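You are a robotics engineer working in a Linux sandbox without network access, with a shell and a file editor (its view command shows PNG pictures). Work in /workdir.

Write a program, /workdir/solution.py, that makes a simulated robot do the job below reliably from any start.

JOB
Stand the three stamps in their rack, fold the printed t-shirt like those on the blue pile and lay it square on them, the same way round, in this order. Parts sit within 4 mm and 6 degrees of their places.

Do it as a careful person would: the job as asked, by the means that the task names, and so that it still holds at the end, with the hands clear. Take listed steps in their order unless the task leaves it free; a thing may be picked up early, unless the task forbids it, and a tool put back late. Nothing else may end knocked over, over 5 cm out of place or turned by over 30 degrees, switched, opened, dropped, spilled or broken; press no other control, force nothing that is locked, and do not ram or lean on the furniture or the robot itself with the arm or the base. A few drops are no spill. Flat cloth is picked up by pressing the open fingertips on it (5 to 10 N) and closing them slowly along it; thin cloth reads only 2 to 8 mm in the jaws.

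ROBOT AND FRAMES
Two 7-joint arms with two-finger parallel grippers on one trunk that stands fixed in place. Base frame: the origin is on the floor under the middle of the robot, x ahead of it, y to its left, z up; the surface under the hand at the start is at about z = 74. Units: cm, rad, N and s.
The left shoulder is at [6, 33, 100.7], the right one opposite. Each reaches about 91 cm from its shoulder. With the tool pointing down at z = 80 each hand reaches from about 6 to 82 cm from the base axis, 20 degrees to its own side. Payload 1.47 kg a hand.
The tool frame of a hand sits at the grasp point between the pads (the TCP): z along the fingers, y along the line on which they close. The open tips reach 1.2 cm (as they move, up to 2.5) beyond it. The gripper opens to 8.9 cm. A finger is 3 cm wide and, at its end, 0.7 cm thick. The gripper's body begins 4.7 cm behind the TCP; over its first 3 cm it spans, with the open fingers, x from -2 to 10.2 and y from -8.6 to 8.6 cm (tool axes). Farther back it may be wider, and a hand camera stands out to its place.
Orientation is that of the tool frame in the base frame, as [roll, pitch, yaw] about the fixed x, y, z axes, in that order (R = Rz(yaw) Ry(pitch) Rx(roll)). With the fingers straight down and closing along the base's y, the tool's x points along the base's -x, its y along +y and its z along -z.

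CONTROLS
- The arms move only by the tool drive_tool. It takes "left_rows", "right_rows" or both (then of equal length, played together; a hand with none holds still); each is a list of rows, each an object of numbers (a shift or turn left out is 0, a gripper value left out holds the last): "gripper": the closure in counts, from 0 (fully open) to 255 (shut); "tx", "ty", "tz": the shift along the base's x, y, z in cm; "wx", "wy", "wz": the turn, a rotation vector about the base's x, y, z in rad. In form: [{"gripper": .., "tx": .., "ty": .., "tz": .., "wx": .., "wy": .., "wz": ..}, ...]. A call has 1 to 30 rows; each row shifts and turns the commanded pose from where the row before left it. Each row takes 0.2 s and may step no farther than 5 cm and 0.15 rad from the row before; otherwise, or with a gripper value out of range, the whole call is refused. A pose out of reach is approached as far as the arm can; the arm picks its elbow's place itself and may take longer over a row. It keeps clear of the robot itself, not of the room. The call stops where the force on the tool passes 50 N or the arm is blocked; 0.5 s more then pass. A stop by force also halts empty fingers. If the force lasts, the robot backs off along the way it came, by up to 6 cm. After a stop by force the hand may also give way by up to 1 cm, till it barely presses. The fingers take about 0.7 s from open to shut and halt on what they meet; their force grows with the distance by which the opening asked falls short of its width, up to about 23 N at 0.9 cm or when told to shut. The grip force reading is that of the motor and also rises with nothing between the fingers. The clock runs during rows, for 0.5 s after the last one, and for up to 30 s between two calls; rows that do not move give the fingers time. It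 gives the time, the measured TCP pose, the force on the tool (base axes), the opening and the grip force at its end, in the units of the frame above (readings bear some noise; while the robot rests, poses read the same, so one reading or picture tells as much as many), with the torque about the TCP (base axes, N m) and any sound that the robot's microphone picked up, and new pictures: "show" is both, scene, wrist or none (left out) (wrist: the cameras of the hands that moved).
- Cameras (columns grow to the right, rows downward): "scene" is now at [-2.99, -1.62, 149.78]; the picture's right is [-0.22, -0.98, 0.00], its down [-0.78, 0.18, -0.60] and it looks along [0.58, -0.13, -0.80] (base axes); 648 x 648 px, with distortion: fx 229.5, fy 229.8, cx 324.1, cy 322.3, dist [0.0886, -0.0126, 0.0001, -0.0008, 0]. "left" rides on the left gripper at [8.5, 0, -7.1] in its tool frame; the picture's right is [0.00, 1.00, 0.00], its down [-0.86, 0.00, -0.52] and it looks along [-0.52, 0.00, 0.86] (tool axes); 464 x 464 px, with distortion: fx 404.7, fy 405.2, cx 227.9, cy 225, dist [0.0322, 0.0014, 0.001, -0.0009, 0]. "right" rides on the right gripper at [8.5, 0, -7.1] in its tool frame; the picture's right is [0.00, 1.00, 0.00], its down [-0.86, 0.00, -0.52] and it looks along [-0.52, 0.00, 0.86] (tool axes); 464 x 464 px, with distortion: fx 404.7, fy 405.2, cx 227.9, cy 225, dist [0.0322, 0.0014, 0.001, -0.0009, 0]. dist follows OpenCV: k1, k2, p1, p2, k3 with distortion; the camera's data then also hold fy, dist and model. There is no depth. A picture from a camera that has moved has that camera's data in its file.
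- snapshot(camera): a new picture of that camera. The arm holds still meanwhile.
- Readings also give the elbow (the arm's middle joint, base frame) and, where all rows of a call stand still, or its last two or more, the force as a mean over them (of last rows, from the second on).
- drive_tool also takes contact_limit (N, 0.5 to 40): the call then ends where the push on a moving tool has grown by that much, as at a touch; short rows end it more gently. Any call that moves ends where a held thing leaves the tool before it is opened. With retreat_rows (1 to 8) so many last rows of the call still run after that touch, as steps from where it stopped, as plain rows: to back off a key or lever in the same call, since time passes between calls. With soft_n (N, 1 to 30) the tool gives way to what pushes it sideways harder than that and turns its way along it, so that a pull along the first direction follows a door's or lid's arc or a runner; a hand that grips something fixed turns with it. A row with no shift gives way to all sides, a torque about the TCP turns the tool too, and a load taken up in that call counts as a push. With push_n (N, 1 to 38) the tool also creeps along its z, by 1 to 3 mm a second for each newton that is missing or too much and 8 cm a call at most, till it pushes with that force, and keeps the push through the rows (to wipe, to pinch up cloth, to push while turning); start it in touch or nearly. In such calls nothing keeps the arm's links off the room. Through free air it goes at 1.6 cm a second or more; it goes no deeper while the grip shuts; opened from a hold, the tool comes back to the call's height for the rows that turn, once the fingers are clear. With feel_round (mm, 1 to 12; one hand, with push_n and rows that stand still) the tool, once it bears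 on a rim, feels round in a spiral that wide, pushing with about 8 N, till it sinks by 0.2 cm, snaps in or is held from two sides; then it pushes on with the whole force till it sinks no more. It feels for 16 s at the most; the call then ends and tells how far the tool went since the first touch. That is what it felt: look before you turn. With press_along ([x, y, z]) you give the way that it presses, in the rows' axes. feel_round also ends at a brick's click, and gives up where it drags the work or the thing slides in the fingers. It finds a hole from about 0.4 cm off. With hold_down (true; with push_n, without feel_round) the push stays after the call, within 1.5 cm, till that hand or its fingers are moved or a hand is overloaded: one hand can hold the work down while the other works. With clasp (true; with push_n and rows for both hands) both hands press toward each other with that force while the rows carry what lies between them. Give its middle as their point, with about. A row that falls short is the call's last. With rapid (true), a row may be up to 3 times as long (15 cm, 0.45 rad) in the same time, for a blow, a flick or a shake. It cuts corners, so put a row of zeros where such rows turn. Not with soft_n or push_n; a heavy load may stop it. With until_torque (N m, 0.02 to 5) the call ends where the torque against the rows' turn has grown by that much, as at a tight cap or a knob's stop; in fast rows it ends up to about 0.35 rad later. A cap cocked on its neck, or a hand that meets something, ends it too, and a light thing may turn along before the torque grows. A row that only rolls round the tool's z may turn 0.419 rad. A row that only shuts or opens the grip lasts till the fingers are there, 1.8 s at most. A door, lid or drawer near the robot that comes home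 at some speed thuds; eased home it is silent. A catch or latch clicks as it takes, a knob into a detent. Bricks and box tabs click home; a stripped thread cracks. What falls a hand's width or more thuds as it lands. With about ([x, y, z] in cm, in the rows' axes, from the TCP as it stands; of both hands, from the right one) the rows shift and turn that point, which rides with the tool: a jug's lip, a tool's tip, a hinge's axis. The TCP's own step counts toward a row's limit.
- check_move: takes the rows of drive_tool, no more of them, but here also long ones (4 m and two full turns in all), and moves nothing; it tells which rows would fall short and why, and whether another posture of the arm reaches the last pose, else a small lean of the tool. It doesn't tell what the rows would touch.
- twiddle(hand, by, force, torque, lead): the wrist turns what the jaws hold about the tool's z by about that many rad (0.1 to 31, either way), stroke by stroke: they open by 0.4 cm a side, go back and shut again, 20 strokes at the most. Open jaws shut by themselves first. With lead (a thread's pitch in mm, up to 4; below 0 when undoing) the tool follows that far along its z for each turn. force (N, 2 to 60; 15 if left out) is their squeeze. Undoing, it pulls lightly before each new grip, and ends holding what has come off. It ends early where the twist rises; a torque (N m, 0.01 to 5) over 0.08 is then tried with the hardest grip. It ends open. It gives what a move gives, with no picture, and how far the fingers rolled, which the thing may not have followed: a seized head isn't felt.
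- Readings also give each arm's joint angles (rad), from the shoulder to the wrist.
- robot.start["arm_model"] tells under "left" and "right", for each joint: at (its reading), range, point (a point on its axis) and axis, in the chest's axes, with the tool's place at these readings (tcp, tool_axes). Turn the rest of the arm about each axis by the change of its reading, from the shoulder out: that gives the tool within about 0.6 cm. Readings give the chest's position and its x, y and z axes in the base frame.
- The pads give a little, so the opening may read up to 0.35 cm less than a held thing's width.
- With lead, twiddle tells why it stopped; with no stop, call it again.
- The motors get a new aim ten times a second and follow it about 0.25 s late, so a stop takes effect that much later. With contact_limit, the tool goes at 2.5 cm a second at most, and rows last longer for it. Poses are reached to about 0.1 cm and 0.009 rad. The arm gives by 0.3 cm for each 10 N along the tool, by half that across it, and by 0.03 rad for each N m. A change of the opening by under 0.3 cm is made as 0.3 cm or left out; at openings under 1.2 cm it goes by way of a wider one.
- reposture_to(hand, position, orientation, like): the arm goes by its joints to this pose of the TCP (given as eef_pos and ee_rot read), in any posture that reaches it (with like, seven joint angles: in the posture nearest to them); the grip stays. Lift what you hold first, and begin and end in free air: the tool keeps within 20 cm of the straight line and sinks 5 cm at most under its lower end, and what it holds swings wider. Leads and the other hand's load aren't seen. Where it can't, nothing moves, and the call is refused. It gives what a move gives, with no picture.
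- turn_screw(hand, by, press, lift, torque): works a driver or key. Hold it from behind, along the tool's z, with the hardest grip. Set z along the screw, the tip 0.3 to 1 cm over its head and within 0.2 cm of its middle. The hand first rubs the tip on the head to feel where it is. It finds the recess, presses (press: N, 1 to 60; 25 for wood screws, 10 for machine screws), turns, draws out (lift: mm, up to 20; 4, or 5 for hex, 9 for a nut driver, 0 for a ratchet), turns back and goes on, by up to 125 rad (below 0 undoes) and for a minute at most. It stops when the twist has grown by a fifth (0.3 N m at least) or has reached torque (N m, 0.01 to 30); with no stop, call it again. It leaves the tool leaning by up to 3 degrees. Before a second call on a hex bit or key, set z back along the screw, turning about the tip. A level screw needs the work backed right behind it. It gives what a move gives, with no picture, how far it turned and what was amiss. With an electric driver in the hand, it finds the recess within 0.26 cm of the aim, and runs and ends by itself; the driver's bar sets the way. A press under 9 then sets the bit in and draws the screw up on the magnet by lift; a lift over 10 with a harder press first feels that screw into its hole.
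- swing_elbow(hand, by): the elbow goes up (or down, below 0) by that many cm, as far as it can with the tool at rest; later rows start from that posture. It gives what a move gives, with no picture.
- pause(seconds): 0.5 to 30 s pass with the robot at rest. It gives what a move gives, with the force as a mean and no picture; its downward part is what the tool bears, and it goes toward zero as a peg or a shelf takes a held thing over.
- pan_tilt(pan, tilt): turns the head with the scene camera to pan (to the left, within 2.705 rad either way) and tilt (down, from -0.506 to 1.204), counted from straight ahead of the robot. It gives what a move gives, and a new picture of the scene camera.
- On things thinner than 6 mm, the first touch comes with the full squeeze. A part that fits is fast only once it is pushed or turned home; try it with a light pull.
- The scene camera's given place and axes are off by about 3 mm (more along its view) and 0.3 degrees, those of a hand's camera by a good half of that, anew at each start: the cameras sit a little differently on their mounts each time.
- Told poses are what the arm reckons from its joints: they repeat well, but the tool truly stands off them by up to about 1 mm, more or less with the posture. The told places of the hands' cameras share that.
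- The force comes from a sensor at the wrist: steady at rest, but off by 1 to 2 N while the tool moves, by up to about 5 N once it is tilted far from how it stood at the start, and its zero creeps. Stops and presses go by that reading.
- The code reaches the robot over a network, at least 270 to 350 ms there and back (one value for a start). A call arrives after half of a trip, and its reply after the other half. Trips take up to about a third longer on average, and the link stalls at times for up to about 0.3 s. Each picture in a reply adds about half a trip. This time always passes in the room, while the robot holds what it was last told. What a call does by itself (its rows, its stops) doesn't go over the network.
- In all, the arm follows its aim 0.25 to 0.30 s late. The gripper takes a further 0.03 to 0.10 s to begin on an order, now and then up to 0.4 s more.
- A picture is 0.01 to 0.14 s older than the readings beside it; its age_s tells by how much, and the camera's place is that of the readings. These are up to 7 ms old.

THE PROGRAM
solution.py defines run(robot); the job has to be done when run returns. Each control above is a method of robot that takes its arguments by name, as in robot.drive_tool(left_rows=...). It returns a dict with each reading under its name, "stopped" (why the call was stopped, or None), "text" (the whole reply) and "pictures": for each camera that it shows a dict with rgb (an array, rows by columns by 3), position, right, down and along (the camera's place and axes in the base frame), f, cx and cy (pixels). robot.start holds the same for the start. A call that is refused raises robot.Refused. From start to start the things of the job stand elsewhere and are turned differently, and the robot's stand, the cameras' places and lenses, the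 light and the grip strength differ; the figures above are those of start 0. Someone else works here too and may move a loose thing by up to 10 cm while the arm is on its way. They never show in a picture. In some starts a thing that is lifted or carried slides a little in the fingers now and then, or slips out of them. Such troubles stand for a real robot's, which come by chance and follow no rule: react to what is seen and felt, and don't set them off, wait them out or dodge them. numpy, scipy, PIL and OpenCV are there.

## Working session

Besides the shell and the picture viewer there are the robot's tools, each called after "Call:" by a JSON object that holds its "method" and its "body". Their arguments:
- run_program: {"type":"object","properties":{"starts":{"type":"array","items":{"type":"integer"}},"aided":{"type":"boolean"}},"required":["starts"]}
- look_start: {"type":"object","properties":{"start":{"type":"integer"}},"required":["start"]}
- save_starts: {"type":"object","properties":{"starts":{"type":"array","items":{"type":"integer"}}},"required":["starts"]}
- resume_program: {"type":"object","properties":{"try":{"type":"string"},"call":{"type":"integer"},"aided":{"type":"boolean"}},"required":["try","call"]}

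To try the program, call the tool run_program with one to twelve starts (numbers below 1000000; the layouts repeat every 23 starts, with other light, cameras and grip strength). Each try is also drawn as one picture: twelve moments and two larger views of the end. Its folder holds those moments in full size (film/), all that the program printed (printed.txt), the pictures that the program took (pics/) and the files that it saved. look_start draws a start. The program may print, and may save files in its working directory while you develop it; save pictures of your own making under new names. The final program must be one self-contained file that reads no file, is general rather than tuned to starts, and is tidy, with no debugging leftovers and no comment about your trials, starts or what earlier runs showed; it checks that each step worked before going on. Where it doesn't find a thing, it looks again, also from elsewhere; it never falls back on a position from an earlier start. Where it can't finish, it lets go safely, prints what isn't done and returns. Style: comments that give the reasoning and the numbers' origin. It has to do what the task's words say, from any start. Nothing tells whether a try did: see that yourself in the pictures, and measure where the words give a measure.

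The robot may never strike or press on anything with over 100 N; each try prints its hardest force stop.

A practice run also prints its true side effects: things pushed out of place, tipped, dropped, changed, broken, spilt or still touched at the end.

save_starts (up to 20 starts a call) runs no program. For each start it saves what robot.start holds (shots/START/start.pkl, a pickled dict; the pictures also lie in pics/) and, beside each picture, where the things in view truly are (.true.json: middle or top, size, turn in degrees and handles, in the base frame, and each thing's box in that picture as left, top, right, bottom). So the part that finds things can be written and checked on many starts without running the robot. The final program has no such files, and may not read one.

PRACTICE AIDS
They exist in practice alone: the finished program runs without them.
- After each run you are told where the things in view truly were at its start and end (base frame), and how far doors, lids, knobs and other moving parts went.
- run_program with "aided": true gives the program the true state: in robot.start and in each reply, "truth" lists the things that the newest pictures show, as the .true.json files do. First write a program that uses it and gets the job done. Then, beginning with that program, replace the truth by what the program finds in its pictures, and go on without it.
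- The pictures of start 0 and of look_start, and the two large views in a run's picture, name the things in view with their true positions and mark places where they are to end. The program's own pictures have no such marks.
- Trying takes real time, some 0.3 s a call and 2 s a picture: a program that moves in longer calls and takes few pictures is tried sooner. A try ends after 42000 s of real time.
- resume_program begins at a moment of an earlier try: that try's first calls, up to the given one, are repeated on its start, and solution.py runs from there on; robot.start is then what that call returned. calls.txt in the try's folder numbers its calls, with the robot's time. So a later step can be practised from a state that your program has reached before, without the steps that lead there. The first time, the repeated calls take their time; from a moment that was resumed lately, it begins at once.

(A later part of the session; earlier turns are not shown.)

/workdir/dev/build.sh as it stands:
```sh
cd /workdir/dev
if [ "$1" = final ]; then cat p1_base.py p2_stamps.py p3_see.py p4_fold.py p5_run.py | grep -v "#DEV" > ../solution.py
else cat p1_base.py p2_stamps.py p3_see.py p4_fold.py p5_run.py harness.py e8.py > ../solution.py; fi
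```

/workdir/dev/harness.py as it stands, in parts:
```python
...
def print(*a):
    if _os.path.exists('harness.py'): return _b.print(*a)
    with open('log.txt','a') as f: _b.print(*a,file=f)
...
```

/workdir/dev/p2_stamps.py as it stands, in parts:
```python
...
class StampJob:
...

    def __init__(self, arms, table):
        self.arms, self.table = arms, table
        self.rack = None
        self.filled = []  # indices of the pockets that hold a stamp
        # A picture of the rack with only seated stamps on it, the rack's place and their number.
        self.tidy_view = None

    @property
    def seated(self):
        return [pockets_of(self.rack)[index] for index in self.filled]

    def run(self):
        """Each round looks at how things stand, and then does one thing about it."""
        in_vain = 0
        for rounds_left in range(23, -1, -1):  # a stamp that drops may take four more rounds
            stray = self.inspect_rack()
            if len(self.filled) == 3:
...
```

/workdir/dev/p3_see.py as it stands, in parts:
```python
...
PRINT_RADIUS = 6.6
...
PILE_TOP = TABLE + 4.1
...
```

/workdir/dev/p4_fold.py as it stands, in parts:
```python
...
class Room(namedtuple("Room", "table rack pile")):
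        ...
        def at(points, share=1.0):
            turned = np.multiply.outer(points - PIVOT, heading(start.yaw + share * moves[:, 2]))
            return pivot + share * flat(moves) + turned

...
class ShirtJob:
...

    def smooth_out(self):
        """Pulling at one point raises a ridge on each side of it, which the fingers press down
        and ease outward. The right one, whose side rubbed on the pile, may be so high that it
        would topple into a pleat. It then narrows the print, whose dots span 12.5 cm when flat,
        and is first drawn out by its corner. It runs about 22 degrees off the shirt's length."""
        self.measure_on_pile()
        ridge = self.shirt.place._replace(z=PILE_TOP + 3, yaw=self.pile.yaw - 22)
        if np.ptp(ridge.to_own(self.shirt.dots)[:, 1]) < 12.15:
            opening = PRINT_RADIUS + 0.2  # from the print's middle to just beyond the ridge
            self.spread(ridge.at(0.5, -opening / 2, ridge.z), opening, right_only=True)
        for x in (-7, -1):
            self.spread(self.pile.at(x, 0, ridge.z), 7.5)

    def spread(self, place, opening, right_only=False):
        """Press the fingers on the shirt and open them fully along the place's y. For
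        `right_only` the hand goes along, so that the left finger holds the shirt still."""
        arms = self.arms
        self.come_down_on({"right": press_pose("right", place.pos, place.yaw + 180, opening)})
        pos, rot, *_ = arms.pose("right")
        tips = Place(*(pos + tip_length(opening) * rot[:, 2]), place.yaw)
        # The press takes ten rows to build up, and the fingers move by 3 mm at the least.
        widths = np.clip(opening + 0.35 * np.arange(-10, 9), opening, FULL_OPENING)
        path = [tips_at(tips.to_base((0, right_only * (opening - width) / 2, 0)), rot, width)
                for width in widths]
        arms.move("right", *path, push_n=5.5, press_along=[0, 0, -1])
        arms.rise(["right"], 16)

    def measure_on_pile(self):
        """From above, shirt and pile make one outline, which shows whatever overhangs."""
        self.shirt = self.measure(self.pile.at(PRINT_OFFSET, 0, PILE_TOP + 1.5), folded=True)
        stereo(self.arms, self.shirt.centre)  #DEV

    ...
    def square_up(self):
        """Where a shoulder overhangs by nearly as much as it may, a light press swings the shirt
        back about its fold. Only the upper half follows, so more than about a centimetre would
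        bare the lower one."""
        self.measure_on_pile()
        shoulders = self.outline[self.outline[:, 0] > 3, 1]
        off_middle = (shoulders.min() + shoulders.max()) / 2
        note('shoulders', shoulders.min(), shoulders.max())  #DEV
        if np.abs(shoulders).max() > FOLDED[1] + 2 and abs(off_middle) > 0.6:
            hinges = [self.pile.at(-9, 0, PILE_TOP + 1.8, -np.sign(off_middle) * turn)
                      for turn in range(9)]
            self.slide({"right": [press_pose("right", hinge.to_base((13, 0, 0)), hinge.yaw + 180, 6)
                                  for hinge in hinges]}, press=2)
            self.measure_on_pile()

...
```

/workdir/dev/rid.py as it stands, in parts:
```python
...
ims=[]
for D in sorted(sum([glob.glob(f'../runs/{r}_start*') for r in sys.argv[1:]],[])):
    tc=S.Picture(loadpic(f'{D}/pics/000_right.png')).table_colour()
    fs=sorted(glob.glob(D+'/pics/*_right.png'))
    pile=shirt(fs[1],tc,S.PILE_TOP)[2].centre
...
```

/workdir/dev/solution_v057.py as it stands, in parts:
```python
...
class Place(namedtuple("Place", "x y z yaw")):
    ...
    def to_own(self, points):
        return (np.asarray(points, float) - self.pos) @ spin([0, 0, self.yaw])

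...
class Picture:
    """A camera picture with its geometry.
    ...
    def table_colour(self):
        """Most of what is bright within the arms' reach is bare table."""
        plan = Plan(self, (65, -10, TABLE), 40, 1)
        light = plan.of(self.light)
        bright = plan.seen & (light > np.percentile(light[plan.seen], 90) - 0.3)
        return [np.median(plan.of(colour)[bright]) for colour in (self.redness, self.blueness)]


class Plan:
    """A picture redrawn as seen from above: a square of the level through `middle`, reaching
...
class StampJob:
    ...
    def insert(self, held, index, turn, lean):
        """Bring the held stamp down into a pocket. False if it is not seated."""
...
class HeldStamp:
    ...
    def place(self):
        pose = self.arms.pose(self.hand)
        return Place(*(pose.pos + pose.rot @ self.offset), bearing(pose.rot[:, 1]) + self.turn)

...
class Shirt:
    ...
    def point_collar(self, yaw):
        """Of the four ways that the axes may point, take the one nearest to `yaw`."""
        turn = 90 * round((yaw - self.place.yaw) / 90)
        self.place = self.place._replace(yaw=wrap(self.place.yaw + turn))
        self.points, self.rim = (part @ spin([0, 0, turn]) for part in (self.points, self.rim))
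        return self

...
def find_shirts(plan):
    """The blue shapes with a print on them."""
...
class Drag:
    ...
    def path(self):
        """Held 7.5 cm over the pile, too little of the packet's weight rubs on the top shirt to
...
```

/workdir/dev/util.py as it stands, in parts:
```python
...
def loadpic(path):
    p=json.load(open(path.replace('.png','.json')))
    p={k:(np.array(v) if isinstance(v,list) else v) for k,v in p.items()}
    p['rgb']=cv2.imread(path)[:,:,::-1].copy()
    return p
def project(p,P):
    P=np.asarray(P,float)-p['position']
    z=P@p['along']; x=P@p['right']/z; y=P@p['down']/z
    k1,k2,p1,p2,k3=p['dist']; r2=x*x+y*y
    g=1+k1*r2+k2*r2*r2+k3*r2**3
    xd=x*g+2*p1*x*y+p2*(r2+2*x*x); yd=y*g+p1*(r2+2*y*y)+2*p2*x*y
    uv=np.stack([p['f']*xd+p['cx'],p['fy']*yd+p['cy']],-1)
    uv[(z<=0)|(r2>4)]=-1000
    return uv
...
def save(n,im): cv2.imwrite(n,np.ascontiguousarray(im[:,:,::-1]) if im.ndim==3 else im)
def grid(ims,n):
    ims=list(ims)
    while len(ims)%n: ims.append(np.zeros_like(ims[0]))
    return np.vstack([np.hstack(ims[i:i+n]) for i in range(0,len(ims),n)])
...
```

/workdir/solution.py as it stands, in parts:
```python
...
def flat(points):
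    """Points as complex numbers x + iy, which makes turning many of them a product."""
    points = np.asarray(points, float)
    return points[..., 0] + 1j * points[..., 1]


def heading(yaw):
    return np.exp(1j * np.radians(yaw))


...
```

View /workdir/dev/a.png

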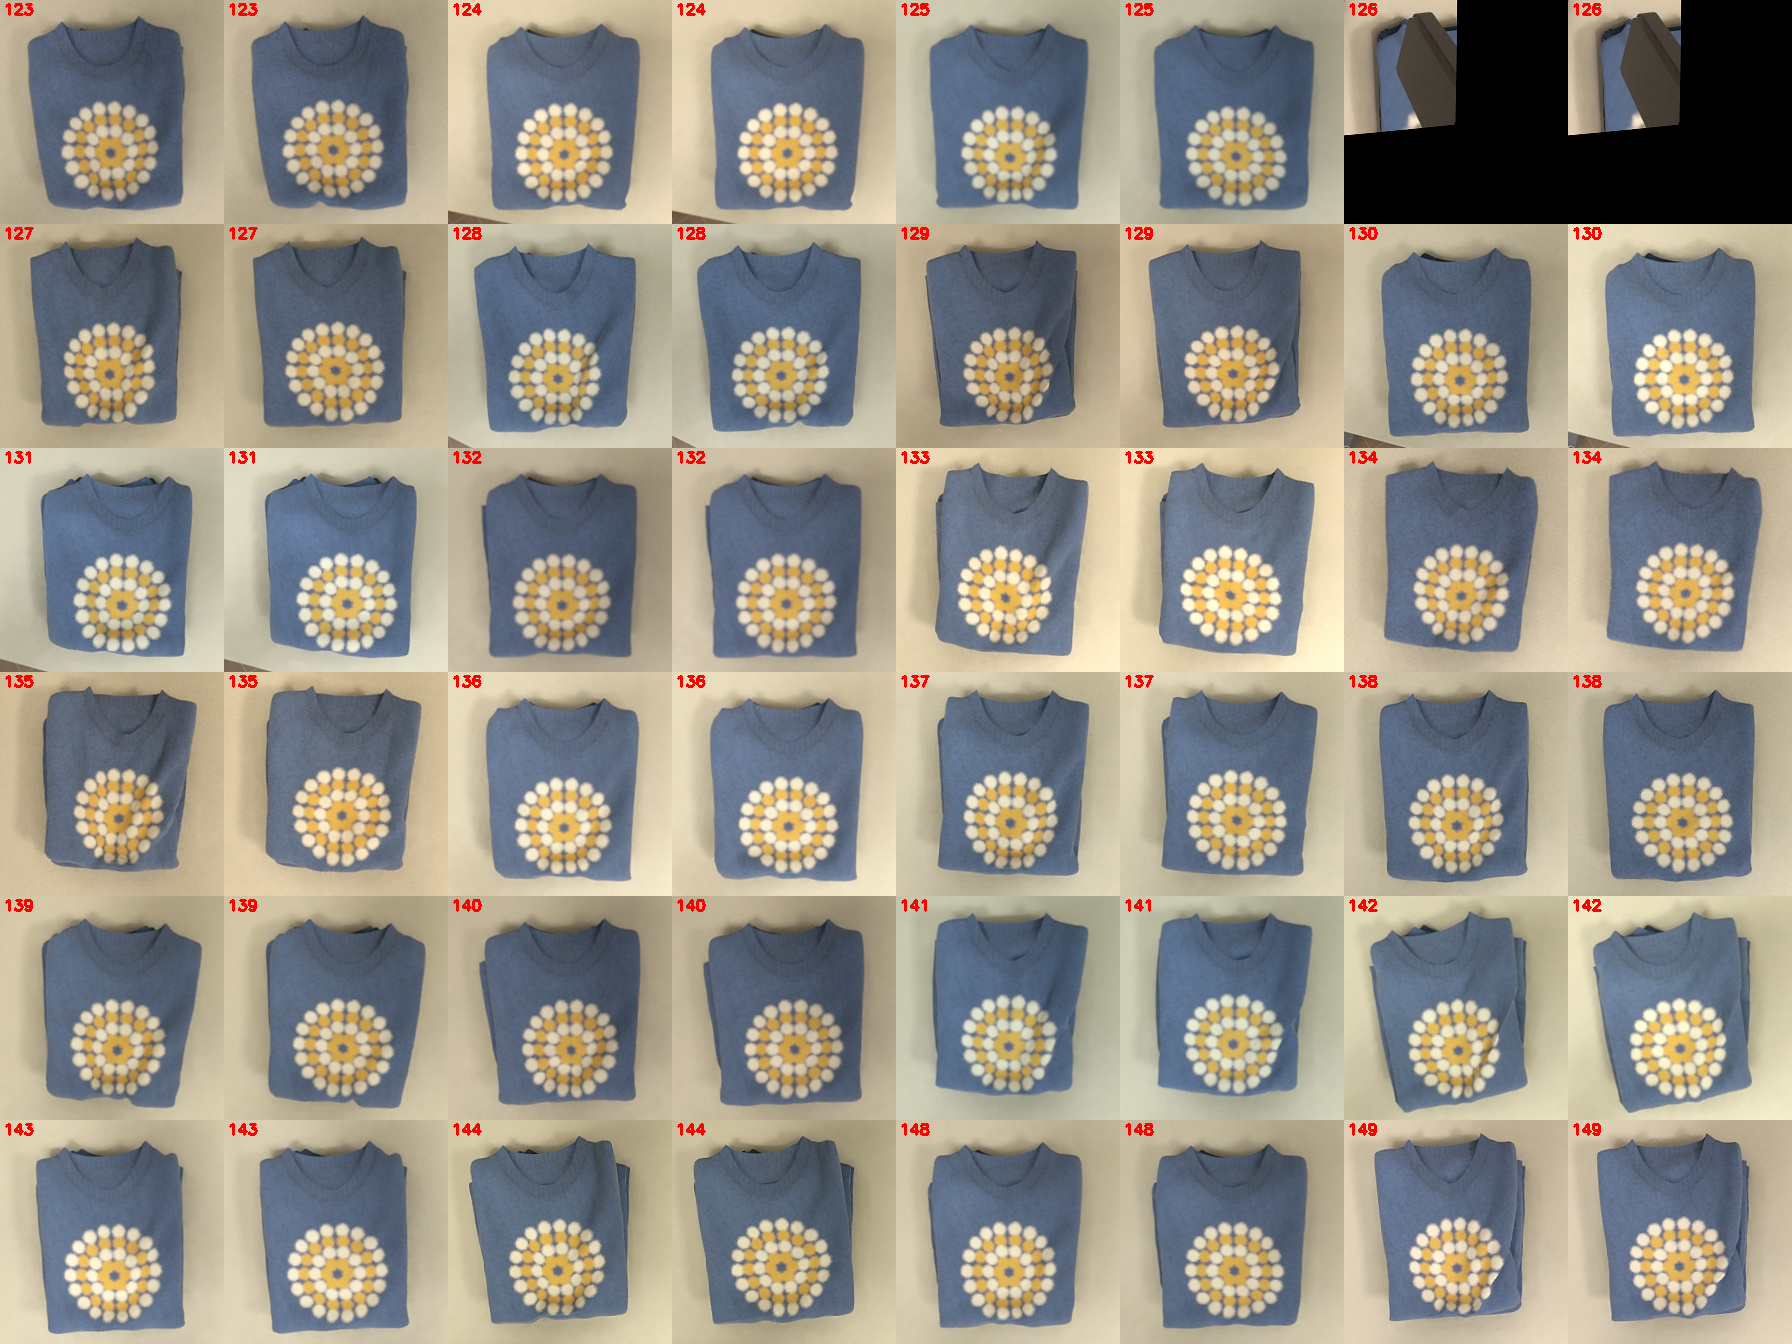

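```bash
cd /workdir/dev; ls ../runs/057_start149; cat > rid2.py <<'EOF'
import sys; sys.path.insert(0,'/workdir/dev')
from util import *
import solution_v057 as S
def shirt(f,tc,z):
    p=loadpic(f); P=S.Picture(p,tc); P.clear[280:,:75]=0; P.clear[280:,-85:]=0
    aim=p['position']+(z-p['position'][2])/p['along'][2]*p['along']
    return P,p,min(S.find_shirts(S.Plan(P,aim,42,6)),key=lambda s:np.linalg.norm(s.place.pos-aim)).point_collar(0)
ims=[]
for D in sorted(sum([glob.glob(f'../runs/{r}_start*') for r in sys.argv[1:]],[])):
    if D.endswith('126'): continue
    tc=S.Picture(loadpic(f'{D}/pics/000_right.png')).table_colour()
    fs=sorted(glob.glob(D+'/pics/*_right.png'))
    ps=shirt(fs[1],tc,S.PILE_TOP)[2]; pile=ps.centre
    last=loadpic(fs[-1])['position']; on=[f for f in fs[-4:] if np.linalg.norm(loadpic(f)['position']-last)<.3]
    out=D[-3:]+f' pile A{len(ps.dots)/36:.0f} sd{ps.place.to_own(ps.dots)[:,1].std():.2f}'
    for f in (on[0],on[-1]):
        P,p,sh=shirt(f,tc,S.PILE_TOP+1.5)
        o=sh.place._replace(yaw=pile.yaw-22).to_own(sh.dots)
        out+=f'  | A{len(sh.dots)/36:.0f} sd {o[:,1].std():.2f} ratio {o[:,1].std()/o[:,0].std():.3f} pct {np.ptp(np.percentile(o[:,1],[1,99])):.2f}'
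        if f==on[0]:
            im=np.zeros((160,160,3),np.uint8); o=sh.place._replace(yaw=pile.yaw).to_own(sh.dots)
            for x,y,_ in o: cv2.circle(im,(int(80-9*y),int(80-9*x)),1,(255,255,255),-1)
            cv2.putText(im,D[-3:],(3,14),0,.5,(255,0,0),2); ims.append(im)
    print(out)
save('a.png',grid(ims,8))
EOF
python rid2.py 041 057
```

```text
calls.txt
film
film.png
pics
printed.txt
solution.py
123 pile A118 sd3.10  | A114 sd 3.00 ratio 0.969 pct 11.17  | A118 sd 3.11 ratio 1.004 pct 11.62
124 pile A117 sd3.09  | A118 sd 3.03 ratio 0.946 pct 11.26  | A119 sd 3.07 ratio 0.974 pct 11.46
125 pile A118 sd3.11  | A112 sd 2.95 ratio 0.949 pct 11.04  | A118 sd 3.15 ratio 1.037 pct 11.84
127 pile A118 sd3.11  | A111 sd 2.90 ratio 0.926 pct 10.88  | A116 sd 3.10 ratio 1.022 pct 11.57
128 pile A117 sd3.08  | A108 sd 2.88 ratio 0.937 pct 10.70  | A113 sd 3.01 ratio 0.980 pct 11.20
129 pile A116 sd3.08  | A100 sd 2.77 ratio 0.933 pct 10.32  | A106 sd 2.90 ratio 0.970 pct 10.84
130 pile A117 sd3.08  | A114 sd 3.00 ratio 0.962 pct 11.20  | A116 sd 3.07 ratio 0.988 pct 11.42
131 pile A118 sd3.10  | A116 sd 3.02 ratio 0.968 pct 11.26  | A118 sd 3.07 ratio 0.987 pct 11.53
132 pile A118 sd3.10  | A117 sd 3.02 ratio 0.953 pct 11.28  | A119 sd 3.08 ratio 0.981 pct 11.50
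133 pile A119 sd3.11  | A109 sd 2.96 ratio 0.995 pct 11.02  | A117 sd 3.17 ratio 1.063 pct 11.87
134 pile A118 sd3.11  | A111 sd 2.95 ratio 0.964 pct 11.04  | A115 sd 3.02 ratio 0.979 pct 11.28
135 pile A117 sd3.09  | A102 sd 2.78 ratio 0.931 pct 10.33  | A114 sd 3.02 ratio 0.982 pct 11.30
136 pile A117 sd3.09  | A114 sd 3.00 ratio 0.963 pct 11.17  | A116 sd 3.07 ratio 0.993 pct 11.45
137 pile A118 sd3.10  | A110 sd 2.95 ratio 0.970 pct 10.95  | A118 sd 3.11 ratio 1.015 pct 11.66
138 pile A117 sd3.10  | A110 sd 2.91 ratio 0.952 pct 10.85  | A117 sd 3.13 ratio 1.038 pct 11.75
139 pile A117 sd3.08  | A111 sd 2.90 ratio 0.919 pct 10.82  | A117 sd 3.08 ratio 0.989 pct 11.55
140 pile A117 sd3.08  | A112 sd 2.96 ratio 0.956 pct 11.05  | A115 sd 3.03 ratio 0.985 pct 11.30
141 pile A117 sd3.09  | A110 sd 2.94 ratio 0.965 pct 10.88  | A114 sd 3.01 ratio 0.980 pct 11.15
142 pile A120 sd3.13  | A107 sd 2.87 ratio 0.943 pct 10.74  | A115 sd 3.02 ratio 0.975 pct 11.27
143 pile A118 sd3.10  | A113 sd 3.01 ratio 0.984 pct 11.23  | A118 sd 3.12 ratio 1.015 pct 11.65
144 pile A117 sd3.08  | A109 sd 2.92 ratio 0.957 pct 10.98  | A114 sd 3.07 ratio 1.008 pct 11.43
148 pile A115 sd3.07  | A113 sd 2.92 ratio 0.918 pct 10.93  | A114 sd 3.07 ratio 1.012 pct 11.54
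149 pile A116 sd3.07  | A106 sd 2.86 ratio 0.946 pct 10.63  | A112 sd 2.97 ratio 0.960 pct 11.08
```

View /workdir/dev/a.png

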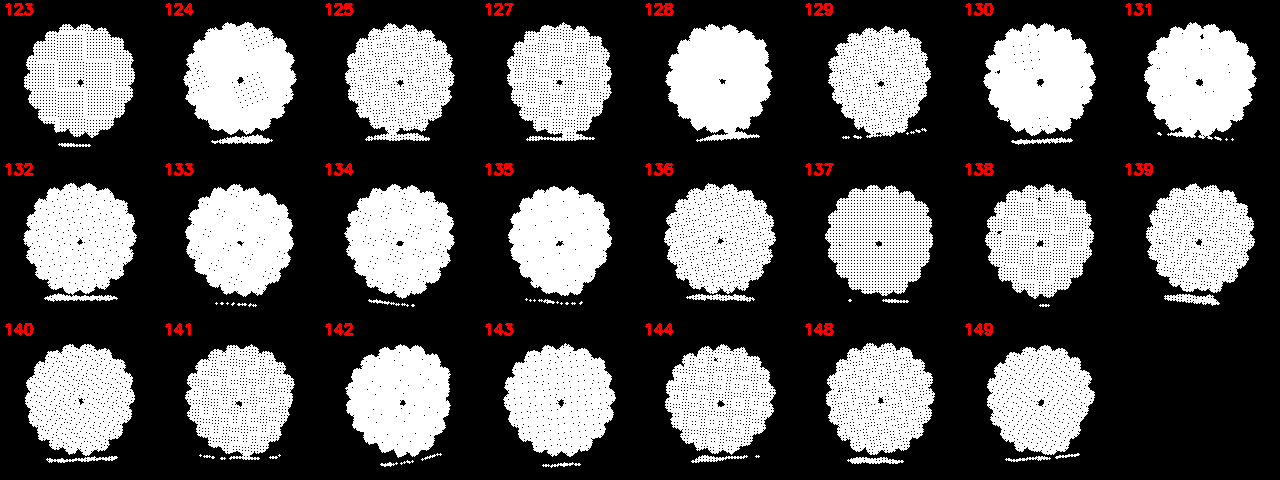

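```bash
cd /workdir/dev; cp p4_fold.py p4_v057.py; python - <<'EOF'
s=open('p4_fold.py').read()
a=s.index('    def smooth_out(self):'); b=s.index('    def spread(self, place')
s=s[:a]+'''    def smooth_out(self):
        """Pulling at one point raises a ridge on each side of it, which the fingers press down
        and ease outward. The right one, whose side rubbed on the pile, may be so high that it
        would topple into a pleat. It then narrows the print, which is 12.4 cm wide when flat,
        and is first drawn out by its corner. It runs about 22 degrees off the shirt's length."""
        yaw, top = self.pile.yaw - 22, PILE_TOP + 3

        def is_ridged():
            return self.shirt.print_width(yaw) < 12

        self.measure_on_pile()
        for _ in range(2):
            if is_ridged():
                opening = PRINT_RADIUS + 0.2  # from the print's middle to just beyond the ridge
                ridge = self.shirt.place._replace(yaw=yaw).at(0.5, -opening / 2, top)
                self.spread(ridge, opening, right_only=True)
            for x in (-7, -1):
                self.spread(self.pile.at(x, 0, top), 7.5)
            self.measure_on_pile()
            if not is_ridged():
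                break

'''+s[b:]
s=s.replace('''        bare the lower one."""
        self.measure_on_pile()
''','''        bare the lower one."""
''')
open('p4_fold.py','w').write(s)
s=open('p3_see.py').read()
s=s.replace('''    @property
    def box(self):''','''    def print_width(self, yaw):
        """Across `yaw`. A disc is four standard deviations wide, which stray pale specks at
        the cloth's edge hardly change."""
        return 4 * (flat(self.dots) / heading(yaw)).imag.std()

    @property
    def box(self):''')
open('p3_see.py','w').write(s)
EOF
sh build.sh final; cd ..; diff solution.py dev/solution_v057.py; python -c "import ast;ast.parse(open('solution.py').read())"; cp solution.py dev/solution_v058.py; cat dev/p2_stamps.py
```

```text
1064,1068d1063
<     def print_width(self, yaw):
<         """Across `yaw`. A disc is four standard deviations wide, which stray pale specks at
<         the cloth's edge hardly change."""
<         return 4 * (flat(self.dots) / heading(yaw)).imag.std()
< 
1652c1647
<         would topple into a pleat. It then narrows the print, which is 12.4 cm wide when flat,
---
>         would topple into a pleat. It then narrows the print, whose dots span 12.5 cm when flat,
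1654,1658d1648
<         yaw, top = self.pile.yaw - 22, PILE_TOP + 3
< 
<         def is_ridged():
<             return self.shirt.print_width(yaw) < 12
< 
1660,1669c1650,1655
<         for _ in range(2):
<             if is_ridged():
<                 opening = PRINT_RADIUS + 0.2  # from the print's middle to just beyond the ridge
<                 ridge = self.shirt.place._replace(yaw=yaw).at(0.5, -opening / 2, top)
<                 self.spread(ridge, opening, right_only=True)
<             for x in (-7, -1):
<                 self.spread(self.pile.at(x, 0, top), 7.5)
<             self.measure_on_pile()
<             if not is_ridged():
<                 break
---
>         ridge = self.shirt.place._replace(z=PILE_TOP + 3, yaw=self.pile.yaw - 22)
>         if np.ptp(ridge.to_own(self.shirt.dots)[:, 1]) < 12.15:
>             opening = PRINT_RADIUS + 0.2  # from the print's middle to just beyond the ridge
>             self.spread(ridge.at(0.5, -opening / 2, ridge.z), opening, right_only=True)
>         for x in (-7, -1):
>             self.spread(self.pile.at(x, 0, ridge.z), 7.5)
1697a1684
>         self.measure_on_pile()


# ----------------------------------------------------------------------- seeing stamps

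# Sizes as close hand pictures show them, as boxes (half x, half y, bottom, top) in each
# thing's own axes, whose origin is the middle of its underside.
STAMP_BLOCK = (2.3, 2.0, 0.0, 1.6)
STAMP_HANDLE = (1.0, 1.4, 1.6, 4.6)
STAMP_SHAPE = [box_corners(*STAMP_BLOCK), box_corners(*STAMP_HANDLE)]
# Its edges (half x, half y, height, corner): the block's are rounded by about 1.5 mm and the
# handle's by 4 mm, so they show a little inside the boxes.
STAMP_RINGS = ((2.25, 1.95, 0.03, 0.25), (2.26, 1.96, 1.55, 0.25), (0.92, 1.32, 4.45, 0.45))
RACK = (3.3, 9.6, 0.0, 2.0)
RACK_SHAPE = [box_corners(*RACK)]
POCKET = (2.4, 2.1, 0.0, 1.0)  # so a stamp has 1 mm of play on each side
POCKET_FLOORS = ((0, -6.2, 1.0), (0, 0, 1.0), (0, 6.2, 1.0))
RIM = TABLE + RACK[3]


def pockets_of(rack):
    return [Place(*floor, rack.yaw) for floor in rack.to_base(POCKET_FLOORS)]


def fallen_shape(turn, tilt):
    """The wood that shows of a fallen stamp whose handle points along the place's x. Its face
    is rubber, which leaves the handle and the upper side of the block."""
    block, handle = ((corners - (0, 0, STAMP_BLOCK[3])) @ spin([0, 0, turn]) @ spin([0, -tilt, 0])
                     for corners in STAMP_SHAPE)
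    upper_side = block[np.argsort(block[:, 2])[4:]]
    return [corners - (0, 0, block[:, 2].min()) for corners in (upper_side, handle)]


def match_outline(plan, evidence, shape, near, within, turns=180):
    """Search turns and places up to `within` from `near` for where a wooden thing's outline
    fits best. `evidence` is 1 on wood, -1 off it and 0 where that is not known. Gives the
    place and the share of the thing's area that agrees, less any wood just around it."""
    best = (None, -1.0)
    allowed = np.linalg.norm(plan.points[..., :2] - near[:2], axis=-1) <= within
    centre = np.round((near - plan.corner)[:2] * plan.scale).astype(int)
    for yaw in range(0, turns, 5):
        inside = plan.silhouette(Place(*plan.to_base(centre)[:2], near[2], yaw), shape)
        around = plan.grown(inside, 1.0)
        left, top, width, height = cv2.boundingRect(around.astype(np.uint8))
        window = np.s_[top:top + height, left:left + width]
        anchor = (int(centre[0] - left), int(centre[1] - top))
        agrees, spills = (cv2.filter2D(image, -1, mask[window].astype(np.float32), anchor=anchor,
                                       borderType=cv2.BORDER_CONSTANT)
                          for image, mask in ((evidence, inside),
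                                              (np.maximum(evidence, 0), around & ~inside)))
        score = np.where(allowed, (agrees - spills) / inside.sum(), -1)
        cell = np.unravel_index(score.argmax(), score.shape)
        if score[cell] > best[1]:
            best = (Place(*plan.points[cell][:2], near[2], yaw), score[cell])
    return best


def evidence_of(mask, plan, table):
    """The floor is wooden too, so nothing is known where it is the background."""
    known = plan.seen & table.holds(plan.picture.onto_level(plan.points, TABLE))
    return (known * (2.0 * mask - 1)).astype(np.float32)


def wood_or_rubber(plan):
    """A fallen stamp may show its face: blue like the cloth, but small and next to wood."""
    wood, blue = plan.wood(), plan.seen & (plan.of(plan.picture.blueness) > 0.2)
    shirt = plan.grown(~plan.grown(plan.seen & ~blue, 2.5) & blue, 4)
    rubber = blue & ~shirt & plan.grown(wood, 4)
    return wood | ~plan.grown(~plan.grown(wood | rubber, 0.6), 0.6) & plan.grown(rubber, 1.5)


def ring(half_x, half_y, z, trim):
    """Edge marks every 1.5 mm along a level rectangle's sides, leaving out `trim` at each
    corner. A mark is two points close together, which give its place and direction."""
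    marks = []
    for side in (-1, 1):
        marks += [[(side * half_x, y, z), (side * half_x, y + 0.05, z)]
                  for y in np.arange(trim - half_y, half_y - trim, 0.15)]
        marks += [[(x, side * half_y, z), (x + 0.05, side * half_y, z)]
                  for x in np.arange(trim - half_x, half_x - trim, 0.15)]
    return np.array(marks)


def hidden_by(picture, points, place, box, margin):
    """Which points have the box, grown by `margin`, between them and the camera."""
    eye = place.to_own(picture.origin)
    rays = place.to_own(points) - eye
    corners = box_corners(*box)
    hits = (np.stack([corners[0] - margin, corners[-1] + margin])[:, None] - eye) / (rays + 1e-9)
    enters, leaves = hits.min(axis=0).max(axis=1), hits.max(axis=0).min(axis=1)
    return (enters < leaves) & (enters < 1)


def stamp_marks(picture, stamp):
    """The stamp's edges that the camera sees."""
    marks = stamp.to_base(np.concatenate([ring(*sizes) for sizes in STAMP_RINGS]))
    return marks[~hidden_by(picture, marks[:, 0], stamp, STAMP_BLOCK, -0.07)
                 & ~hidden_by(picture, marks[:, 0], stamp, STAMP_HANDLE, -0.2)]


def rack_marks(picture, rack, stamps=()):
    """The rack's edges that the camera sees: its top and foot, the pockets' rims and floors."""
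    marks = rack.to_base(np.concatenate([ring(*RACK[:2], z, 0.15) for z in RACK[2:]]))
    marks = [marks[~hidden_by(picture, marks[:, 0], rack, RACK, -0.01)]]
    for pocket in pockets_of(rack):
        floor, rim = (pocket.to_base(ring(*POCKET[:2], z, 0.15)) for z in POCKET[2:])
        at_rim = pocket.to_own(picture.onto_level(floor[:, 0], rim[0, 0, 2]))
        marks += [rim, floor[(np.abs(at_rim[:, :2]) < POCKET[:2]).all(axis=1)]]
    marks = np.concatenate(marks)
    for stamp, box in product(stamps, (STAMP_BLOCK, STAMP_HANDLE)):
        marks = marks[~hidden_by(picture, marks[:, 0], stamp, box, 0.25)]
    return marks


def fit_edges(picture, place, marks, slack, turn_slack=0.0):
    """Shift a thing by up to `slack` and turn it by up to `turn_slack` until its edge marks lie
    on the picture's edges. Gives the new place and the edges' mean strength there (0 to 1)."""
    marks = marks[sample(picture.clear, picture.project(marks[:, 0])) > 0.99]
    if len(marks) < 20:
        return place, 0.0
    along = np.diff(picture.project(marks), axis=1)[:, 0]
    along /= np.linalg.norm(along, axis=1, keepdims=True)
    own = place.to_own(marks[:, 0])
    # A first grid of 1.5 pixels cannot step over an edge; two finer ones follow.
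    step = 1.5 * np.linalg.norm(place.pos - picture.origin) / picture.focal[0]
    turn_step = np.degrees(step / np.abs(own[:, :2]).max())
    counts = int(np.ceil(slack / step)), int(np.ceil(turn_slack / turn_step))
    for _ in range(3):
        shifts, turns = (size * np.arange(-count, count + 1)
                         for size, count in zip((step, turn_step), counts))
        shifts = np.array(list(product(shifts, shifts, [0])))
        trials = []
        for turn in turns:
            turned = place._replace(yaw=place.yaw + turn)
            pixels = picture.project(turned.to_base(own) + shifts[:, None])
            strengths = picture.edge_strength(pixels, along).mean(axis=1)
            trials.append((strengths.max(), turned.shifted(shifts[strengths.argmax()])))
        strength, place = max(trials)
        step, turn_step, counts = step / 3, turn_step / 3, (2, 2 if turn_slack else 0)
    return place, strength


def fit_stamp(picture, stamp, slack, turn_slack=0.0):
    return fit_edges(picture, stamp, stamp_marks(picture, stamp), slack, turn_slack)


def spot_rack(picture, table, near, within):
    """The rack's rough place, or None."""
    plan = Plan(picture, (*near[:2], RIM), within + 14, 2 if within > 20 else 4)
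    rack, score = match_outline(plan, evidence_of(plan.wood(), plan, table), RACK_SHAPE,
                                np.array([*near[:2], TABLE]), within)
    return rack if score > 0.45 else None


def spot_loose_stamps(picture, table, rack, seated):
    """Rough places of stamp-sized pieces of wood outside the rack, the clearest first."""
    plan = Plan(picture, (60, 0, RIM), 65, 3)
    light = plan.of(picture.light)
    # The shirts' print is as red as wood, but much lighter than a stamp (0.9 under the table).
    wood = evidence_of(wood_or_rubber(plan), plan, table) > 0
    wood &= ndimage.gaussian_filter(light, 1) < np.median(light[plan.bare()]) - 0.45
    wood &= ~plan.grown(plan.silhouette(rack, RACK_SHAPE), 1.0)
    for pocket in seated:
        wood &= ~plan.grown(plan.silhouette(pocket, STAMP_SHAPE), 1.0)
    # Jars stand along the wall, beyond any reach with the fingers down.
    wood &= np.min([np.linalg.norm((plan.points - shoulder)[..., :2], axis=-1)
                    for shoulder in SHOULDER.values()], axis=0) < 84
    depth = ndimage.gaussian_filter(ndimage.distance_transform_edt(wood) / plan.scale, 1.0)
    spots = []
    while depth.max() > 1.1 and len(spots) < 5:  # a whole stamp is 2 cm deep
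        spots.append(plan.points[np.unravel_index(depth.argmax(), depth.shape)])
        depth[np.linalg.norm(plan.points - spots[-1], axis=-1) < 3.8] = 0
    return spots


def spot_stamp(picture, table, rack, near):
    """The place of the stamp at about `near` (None if there is none) and whether it stands."""
    plan, near = Plan(picture, (*near[:2], RIM), 10, 8), np.array([*near[:2], TABLE])
    evidence = evidence_of(plan.wood(), plan, table)
    evidence *= ~plan.grown(plan.silhouette(rack, RACK_SHAPE), 0.3)
    stamp, outline = match_outline(plan, evidence, STAMP_SHAPE, near, 3.0)
    stamp, edges = max((fit_stamp(picture, stamp._replace(yaw=stamp.yaw + turn), 0.3, 6)
                        for turn in (0, 90)), key=lambda fit: fit[1])
    note('spot_stamp', stamp, outline, edges)  #DEV
    if min(outline, edges) > 0.56:  # a fallen stamp shares about half of either at most
        return stamp, True
    # It rests on one of the block's sides, or on an edge of the block and one of the handle.
    stamp, outline = max((match_outline(plan, evidence, fallen_shape(*lie), near, 3.0, 360)
                          for lie in ((0, 90), (0, 115), (90, 102))), key=lambda fit: fit[1])
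    note('fallen', stamp, outline)  #DEV
    return (stamp if outline > 0.35 else None), False


def spot_change(before, after):
    """The middle of a stamp-sized change on the rack between two (picture, rack) pairs, or None.
    Both were taken from the same place over the rack, so the hand's shadow cancels."""
    grid = np.stack(np.meshgrid(np.arange(-7, 7, 0.2), np.arange(-13, 13, 0.2), [3.0]), -1)[:, :, 0]
    change, seen = 0, 1
    for sign, (picture, rack) in zip((-1, 1), (before, after)):
        pixels = picture.project(rack.to_base(grid))
        change += sign * sample(picture.light, pixels)
        seen *= sample(picture.clear, pixels) > 0.99
    changed = seen * (np.abs(change - np.median(change)) > 0.15)
    share = ndimage.gaussian_filter(changed.astype(float), 7)  # 1.4 cm
    share *= (np.abs(grid[..., :2]) < RACK[:2]).all(axis=-1)
    middle = after[1].to_base(grid[np.unravel_index(share.argmax(), share.shape)])
    note('on rack', share.max(), middle)  #DEV
    return middle if share.max() > 0.62 else None  # a stamp fills 0.7 of that blur


def holds_stamp(picture, pocket):
    """A seated stamp shows its handle's top; the grain of an empty floor scores half that."""
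    top = pocket.to_base(ring(*STAMP_RINGS[-1]))
    strength = fit_edges(picture, pocket, top, 0.1)[1]
    note('handle', strength)  #DEV
    return strength > 0.34


# ---------------------------------------------------------------------- placing stamps

class StampJob:
    """Puts the stamps into the rack with the left hand, on whose side they stand."""

    HAND = "left"
    CARRY = 7.6  # a carried stamp's height: 2 cm over the handles of those in the rack

    def __init__(self, arms, table):
        self.arms, self.table = arms, table
        self.rack = None
        self.filled = []  # indices of the pockets that hold a stamp
        # A picture of the rack with only seated stamps on it, the rack's place and their number.
        self.tidy_view = None

    @property
    def seated(self):
        return [pockets_of(self.rack)[index] for index in self.filled]

    def run(self):
        """Each round looks at how things stand, and then does one thing about it."""
        in_vain = 0
        for rounds_left in range(23, -1, -1):  # a stamp that drops may take four more rounds
            stray = self.inspect_rack()
            if len(self.filled) == 3:
                return
            if rounds_left == 0 or in_vain == 2:
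                break
            if stray is not None and self.take_off_rack(stray):
                continue
            stamp, stands = self.find_stamp(rounds_left)
            if stands:
                self.transfer(stamp)
            elif stamp is not None:
                self.stand_up(stamp)
            else:
                in_vain += 1
        raise Trouble(f"only {len(self.filled)} of the stamps are in the rack")

    def overviews(self):
        """Pictures to search in: first the head's, then the hand's from several places."""
        self.arms.park(self.HAND)
        yield self.arms.picture("scene")
        for back, right in ((22, 35), (22, 55), (22, 18), (40, 35)):
            point = np.array([self.table.front + back, self.table.left - right, TABLE])
            yield self.look_at(point, 45)

    def look_at(self, point, distance, across=None):
        """`across` is the yaw of a thing whose y axis should run across the picture."""
< truncated lines 303-349 >
                if stamp is not None:
                    fallen.append(stamp)
            if fallen:
                return fallen[turn % len(fallen)], False
        return None, False

    @staticmethod
    def grip_on(stamp, turn, lean):
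        """The hand's pose on a stamp's handle, the lowest corner of the tips 5 mm over the
        block. The fingers shut along the stamp's y at a `turn` of 0 or 180, else along x."""
        rot = tool(stamp.yaw + turn, lean)
        tips = 0.5 + 1.2 * abs(np.sin(np.radians(lean))) + STAMP_BLOCK[3]
        middle = stamp.pos + (0, 0, tips + 1.1 * np.cos(np.radians(lean)))
        return Waypoint(middle - (tip_length(0) - 1.1) * rot[:, 2], rot)

    def choose_grip(self, stamp, pocket):
        """The grip that reaches both stamp and pocket with the least lean and turning, or None.
        A far place is reached by leaning, and the stamp stays upright if both leans are alike."""
        options = []
        for turn, flip, lean in product(range(0, 360, 90), (0, 180), (0, -12, 12, -22, 20, -35)):
            ends = (self.grip_on(stamp, turn, lean), self.grip_on(pocket, turn + flip, lean))
            rolls = [wrist_roll(self.HAND, way) for way in ends]
            need = max(stretch(self.HAND, raised(way, height))
                       for way in ends for height in (0, self.CARRY))
            if need < MAX_STRETCH and max(np.abs(rolls)) < 150:
                cost = 5 * abs(lean) + abs(rolls[0] - rolls[1]) + 0.3 * max(np.abs(rolls))
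                options.append((cost, turn, flip, lean))
        return min(options)[1:] if options else None

    def transfer(self, stamp):
        """One go at bringing a stamp to a pocket. The caller looks at what came of it."""
        # The farthest pocket first: a leaning hand then has no stamp beneath it.
        index = max((index for index in range(3) if index not in self.filled), key=lambda index:
                    np.linalg.norm(pockets_of(self.rack)[index].pos - SHOULDER[self.HAND]))
        grip = self.choose_grip(stamp, pockets_of(self.rack)[index])
        if grip is None:
            self.bring_near(stamp)
            return
        turn, flip, lean = grip
        note('grip', index, turn, flip, lean)  #DEV
        handle = 2 * STAMP_HANDLE[1 if turn % 180 == 0 else 0]
        held = self.pick(stamp, turn, lean, handle)
        if held and self.insert(held, index, turn + flip, lean):
            self.filled.append(index)
        elif held and held.is_held():
            self.set_down(self.grip_on(stamp, turn, lean))
        self.let_go()

    def let_go(self):
        opening = min(self.arms.opening(self.HAND) + 1.4, FULL_OPENING)
        now = self.arms.pose(self.HAND)._replace(opening=opening)
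        self.arms.move(self.HAND, now, now, now, raised(now, 4, step=2), raised(now, 12))

    def rehandle(self, grip, wish):
        """Come down on a fallen stamp with the fingers wide, and set it down with the hand's
        pose near to `wish`. False if they shut on nothing."""
        arms, opening = self.arms, 7.5
        arms.travel(self.HAND, drawn_in(self.HAND, raised(grip, 12)._replace(opening=opening)))
        if not arms.move(self.HAND, raised(grip, 6), grip, contact_limit=4):
            # The tips have landed on something, and would jam on it as they reach out in shutting.
            room = tip_length(0) - tip_length(opening) + 0.2
            arms.move(self.HAND, raised(arms.pose(self.HAND), room))
        # The fingers shut slowly and the hand gives way, in case a tip rides up a sloping side.
        widths = [*np.arange(opening, 1, -0.5), 0, 0]
        shut = arms.move(self.HAND, *[arms.pose(self.HAND)._replace(opening=width)
                                      for width in widths], soft_n=4)
        caught = shut and 1.5 < arms.opening(self.HAND) < opening - 0.5
        if caught:
            self.set_down(wish)
        self.let_go()
        return caught

    def easiest_grip(self, place, turns):
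        """The grip at one of `turns` that the arm reaches with the least lean."""
        grips = [self.grip_on(place, turn, lean)
                 for lean, turn in product((0, -15, 15, -30, 25, -45), turns)]
        return first_in_reach(self.HAND, [grip for grip in grips
                                          if abs(wrist_roll(self.HAND, grip)) < 120], spare=1)

    def stand_up(self, stamp):
        """Take a fallen stamp by the sides of its block and tip it back by 80 degrees, from
        where it settles on its face. The camera lets the hand lean 25 degrees to its side."""
        middle = stamp.to_base((0, 0, 2.1))
        grip, tipped = (Waypoint(middle - 1.2 * rot[:, 2], rot)
                        for rot in (tool(stamp.yaw + 180, lean) for lean in (25, -55)))
        if abs(wrist_roll(self.HAND, grip)) < 140 and stretch(self.HAND, grip) < MAX_STRETCH:
            self.rehandle(grip, tipped)
        else:
            # 1.2 cm lower than on a standing stamp, the tips are 9 mm over the table.
            self.bring_near(stamp.shifted((0, 0, -1.2)))

    def bring_near(self, stamp):
        """Put a stamp where the next round can deal with it: across the arm's line, and 58 cm
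        from the shoulder at most, which leaves the wrist 11 cm for leaning."""
        grip = self.easiest_grip(stamp, (0, 180, 90, 270))
        outward = (stamp.pos - SHOULDER[self.HAND]) * (1, 1, 0)
        nearer = grip.pos + min(0, 58 / np.linalg.norm(outward) - 1) * outward
        wishes = [Waypoint(nearer, spin([0, 0, bearing(outward) + side - stamp.yaw]) @ grip.rot)
                  for side in (-90, 90)]
        self.rehandle(grip, min(wishes, key=lambda way: abs(
            wrist_roll(self.HAND, way) - wrist_roll(self.HAND, grip) / 2)))

    def take_off_rack(self, spot):
        """Bring a stamp that has dropped onto the rack back to the table, however it lies. The
        fingers shut across the rack, clear of the stamps in it. False if they catch nothing."""
        # Tips that slip over the edge of a block would wedge on its top. Set as for a stamp on
        # the rim, they take any standing one by its handle, and a lying one by half its block.
        grip = self.easiest_grip(Place(*spot[:2], RIM, self.rack.yaw), (-90, 90))
        return self.rehandle(grip, raised(grip, TABLE - RIM))

    def pick(self, stamp, turn, lean, handle):
        """Shut the fingers on the handle. Gives the held stamp, or None if it is not there."""
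        arms, opening = self.arms, handle + 1.8
        arms.travel(self.HAND, drawn_in(self.HAND, raised(self.grip_on(stamp, turn, lean), 11)))
        above = raised(self.grip_on(stamp, turn, lean), self.CARRY, step=1.5)
        arms.move(self.HAND, above._replace(opening=opening), above, show="wrist")
        # The rack will be seen from this same height, so the camera's own error cancels.
        stamp, fit = fit_stamp(arms.picture(self.HAND), stamp, 0.6, 4)
        note('pick', stamp, fit)  #DEV
        if fit < 0.42:
            return None
        grip = self.grip_on(stamp, turn, lean)
        if not arms.move(self.HAND, raised(grip, 3.5), grip, contact_limit=5, show="wrist"):
            return None
        # Someone may have moved it meanwhile.
        if fit_stamp(arms.picture(self.HAND), stamp, 0.2)[1] < 0.35:
            return None
        arms.move(self.HAND, *[arms.pose(self.HAND)._replace(opening=width)
                               for width in (handle + 0.6, handle - 0.2, 0, 0)], show="wrist")
        if abs(arms.opening(self.HAND) - handle) > 0.35:
            return None
        # Shutting has moved the stamp to the middle between the fingers, and only that way.
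        picture, across = arms.picture(self.HAND), grip.rot[:, 1]
        centred, _ = fit_stamp(picture, stamp, 0.5)
        held = HeldStamp(arms, self.HAND, picture,
                         stamp.shifted((centred.pos - stamp.pos) @ across * across))
        note('held', held.offset, (centred.pos - stamp.pos) @ grip.rot, _)  #DEV
        return held

    def carry_to(self, goal):
        """Carry at a level by rows, turning the way round that the wrist allows."""
        start = self.arms.pose(self.HAND)
        turn = bearing(goal.rot[:, 1]) - bearing(start.rot[:, 1])
        by_wrist = MIRROR[self.HAND] * (wrist_roll(self.HAND, start) - wrist_roll(self.HAND, goal))
        turn = by_wrist + wrap(turn - by_wrist)
        lifted = raised(start, goal.pos[2] - start.pos[2], step=1.5)
        path = [Waypoint(lifted.pos + share * (goal.pos - lifted.pos),
                         spin([0, 0, share * turn]) @ start.rot, step=2.5)
                for share in (1 / 3, 2 / 3, 1)]
        if dev_drop(self, lifted, path): return False  #DEV
        return self.arms.move(self.HAND, lifted, *path, goal, goal, show="wrist")

    def insert(self, held, index, turn, lean):
        """Bring the held stamp down into a pocket. False if it is not seated."""
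        arms = self.arms
        # Of the four corners to lead with, first those that the arm reaches best.
        corners = sorted(product((-1, 1), (-1, 1), [0]), key=lambda corner: stretch(
            self.HAND, self.way_in(self.grip_on(pockets_of(self.rack)[index], turn, lean),
                                   pockets_of(self.rack)[index], corner)[0]))
        for corner in corners[:2]:
            pockets = pockets_of(self.rack)
            above = self.grip_on(pockets[index]._replace(z=TABLE + self.CARRY), turn, lean)
            arrived = self.carry_to(above)
            picture = arms.picture(self.HAND)
            if not arrived or not held.is_held() or abs(held.slid_by(picture)) > 0.15:
                return False
            marks = rack_marks(picture, self.rack, [held.place()] + self.seated)
            marks = marks[np.linalg.norm(marks[:, 0] - pockets[index].pos, axis=1) < 8]
            pocket, fit = fit_edges(picture, pockets[index], marks, 0.8)
            note('pocket', pocket.pos - pockets[index].pos, fit)  #DEV
            if fit < 0.42:
                return False
            arms.move(self.HAND, *self.way_in(held.pose_for(pocket), pocket, corner),
                      contact_limit=6, show="wrist")
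            if not held.is_held():
                return False
            height = held.place().z - held.slid_by(arms.picture(self.HAND)) - pocket.z
            note('down', height, corner)  #DEV
            if abs(height) < 0.35:
                return True
        return False

    @staticmethod
    def way_in(seated, pocket, corner):
        """The hand's path to its pose `seated`. The play is no more than the arm's own error,
        so the stamp goes in corner first: tilted, it dips that corner in well clear of the
        walls, slides it into the pocket's corner, comes upright about it and sinks."""
        pivot = pocket.to_base(np.multiply(corner, STAMP_BLOCK[:3]))
        axis = np.cross((0, 0, 1), spin([0, 0, pocket.yaw]) @ corner)

        def way(slope, from_walls, depth, step):
            turn = spin(slope * axis)
            target = pocket.to_base(np.multiply(corner, np.subtract(POCKET[:3], from_walls))
                                    + (0, 0, POCKET[3] - depth))
            return Waypoint(target + turn @ (seated.pos - pivot), turn @ seated.rot, step=step)

        # With a slope of 9 degrees and that corner 3.5 mm deep, the other corners stay 2.5 mm
        # over the rim. Each waypoint comes twice, as the arm would cut the corners otherwise.
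        ways = (way(9, 0.55, -0.5, 1.5), way(9, 0.55, 0.35, 0.4), way(9, -0.05, 0.35, 0.3),
                way(0, -0.03, 0.35, 0.25), way(0, 0.02, 1.4, 0.25))
        return [way for way in ways for _ in range(2)]

    def set_down(self, wish):
        """Lower the held stamp until it touches, with the hand's pose as near to `wish` as bare
        table and the arm allow. A leaning hand needs room under its body too."""
        plan = Plan(self.arms.picture("scene"), (*wish.pos[:2], TABLE), 35, 1)
        bare = plan.bare() & self.table.holds(plan.points)
        low = ~plan.grown(~ndimage.binary_closing(bare | plan.cloth()), 5) * 1.0
        options = [(np.inf, wish)]
        for spot, turn in product(plan.points[~plan.grown(~bare, 5)][::3], range(-180, 180, 30)):
            way = Waypoint(np.array([*spot[:2], wish.pos[2]]), spin([0, 0, turn]) @ wish.rot)
            body = spot - np.outer((7, 14), way.rot[:, 2] * (1, 1, 0))
            # Under 25 cm of stretch the elbow is bent as far as it goes.
            if (25 < stretch(self.HAND, way) < MAX_STRETCH - 2
                    and abs(wrist_roll(self.HAND, way)) < 120
                    and sample(low, plan.to_cells(body)).all()):
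                options.append((np.linalg.norm(way.pos - wish.pos) + 0.1 * abs(turn), way))
        way = min(options, key=lambda option: option[0])[1]
        self.carry_to(raised(way, self.CARRY))
        if self.arms.opening(self.HAND) > 1:  # else it has slipped out on the way
            self.arms.move(self.HAND, raised(way, -0.5, step=0.28), contact_limit=4)


class HeldStamp:
    """A stamp that rides with the hand."""

    def __init__(self, arms, hand, picture, stamp):
        self.arms, self.hand = arms, hand
        pose = arms.pose(hand)
        self.opening = arms.opening(hand)
        self.offset = (stamp.pos - pose.pos) @ pose.rot
        # The flat pads have squared the stamp to the fingers.
        self.turn = 90 * round((stamp.yaw - bearing(pose.rot[:, 1])) / 90)
        shape = np.zeros(picture.light.shape, np.uint8)
        fill_hull(shape, picture.project(stamp.to_base(STAMP_SHAPE[1])))
        shape = (ndimage.binary_dilation(shape, iterations=5)
                 & ndimage.binary_erosion(picture.clear, iterations=4))
        self.pixels = np.argwhere(shape)[:, ::-1].astype(float)
        self.edges = self.level_edges(picture, 0)

    def level_edges(self, picture, rows):
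        return picture.edge_strength(self.pixels + (0, rows), np.array([[1.0, 0.0]]))

    def slid_by(self, picture):
        """How far the stamp has slid down. The camera rides with the hand, so the stamp's edges
        stay put unless it does; a centimetre moves the handle's up by about 25 rows."""
        shift = max(range(-60, 2), key=lambda rows:
                    np.corrcoef(self.edges, self.level_edges(picture, rows))[0, 1])
        note('slid', shift)  #DEV
        return -shift / 25

    def is_held(self):
        return abs(self.arms.opening(self.hand) - self.opening) < 0.4

    def place(self):
        pose = self.arms.pose(self.hand)
        return Place(*(pose.pos + pose.rot @ self.offset), bearing(pose.rot[:, 1]) + self.turn)

    def pose_for(self, goal):
        """The hand's pose that has the stamp at `goal`, or half a turn from it."""
        pose, now = self.arms.pose(self.hand), self.place()
        turn = spin([0, 0, wrap(goal.yaw - now.yaw, 180)])
        return Waypoint(goal.pos + turn @ (pose.pos - now.pos), turn @ pose.rot)
```

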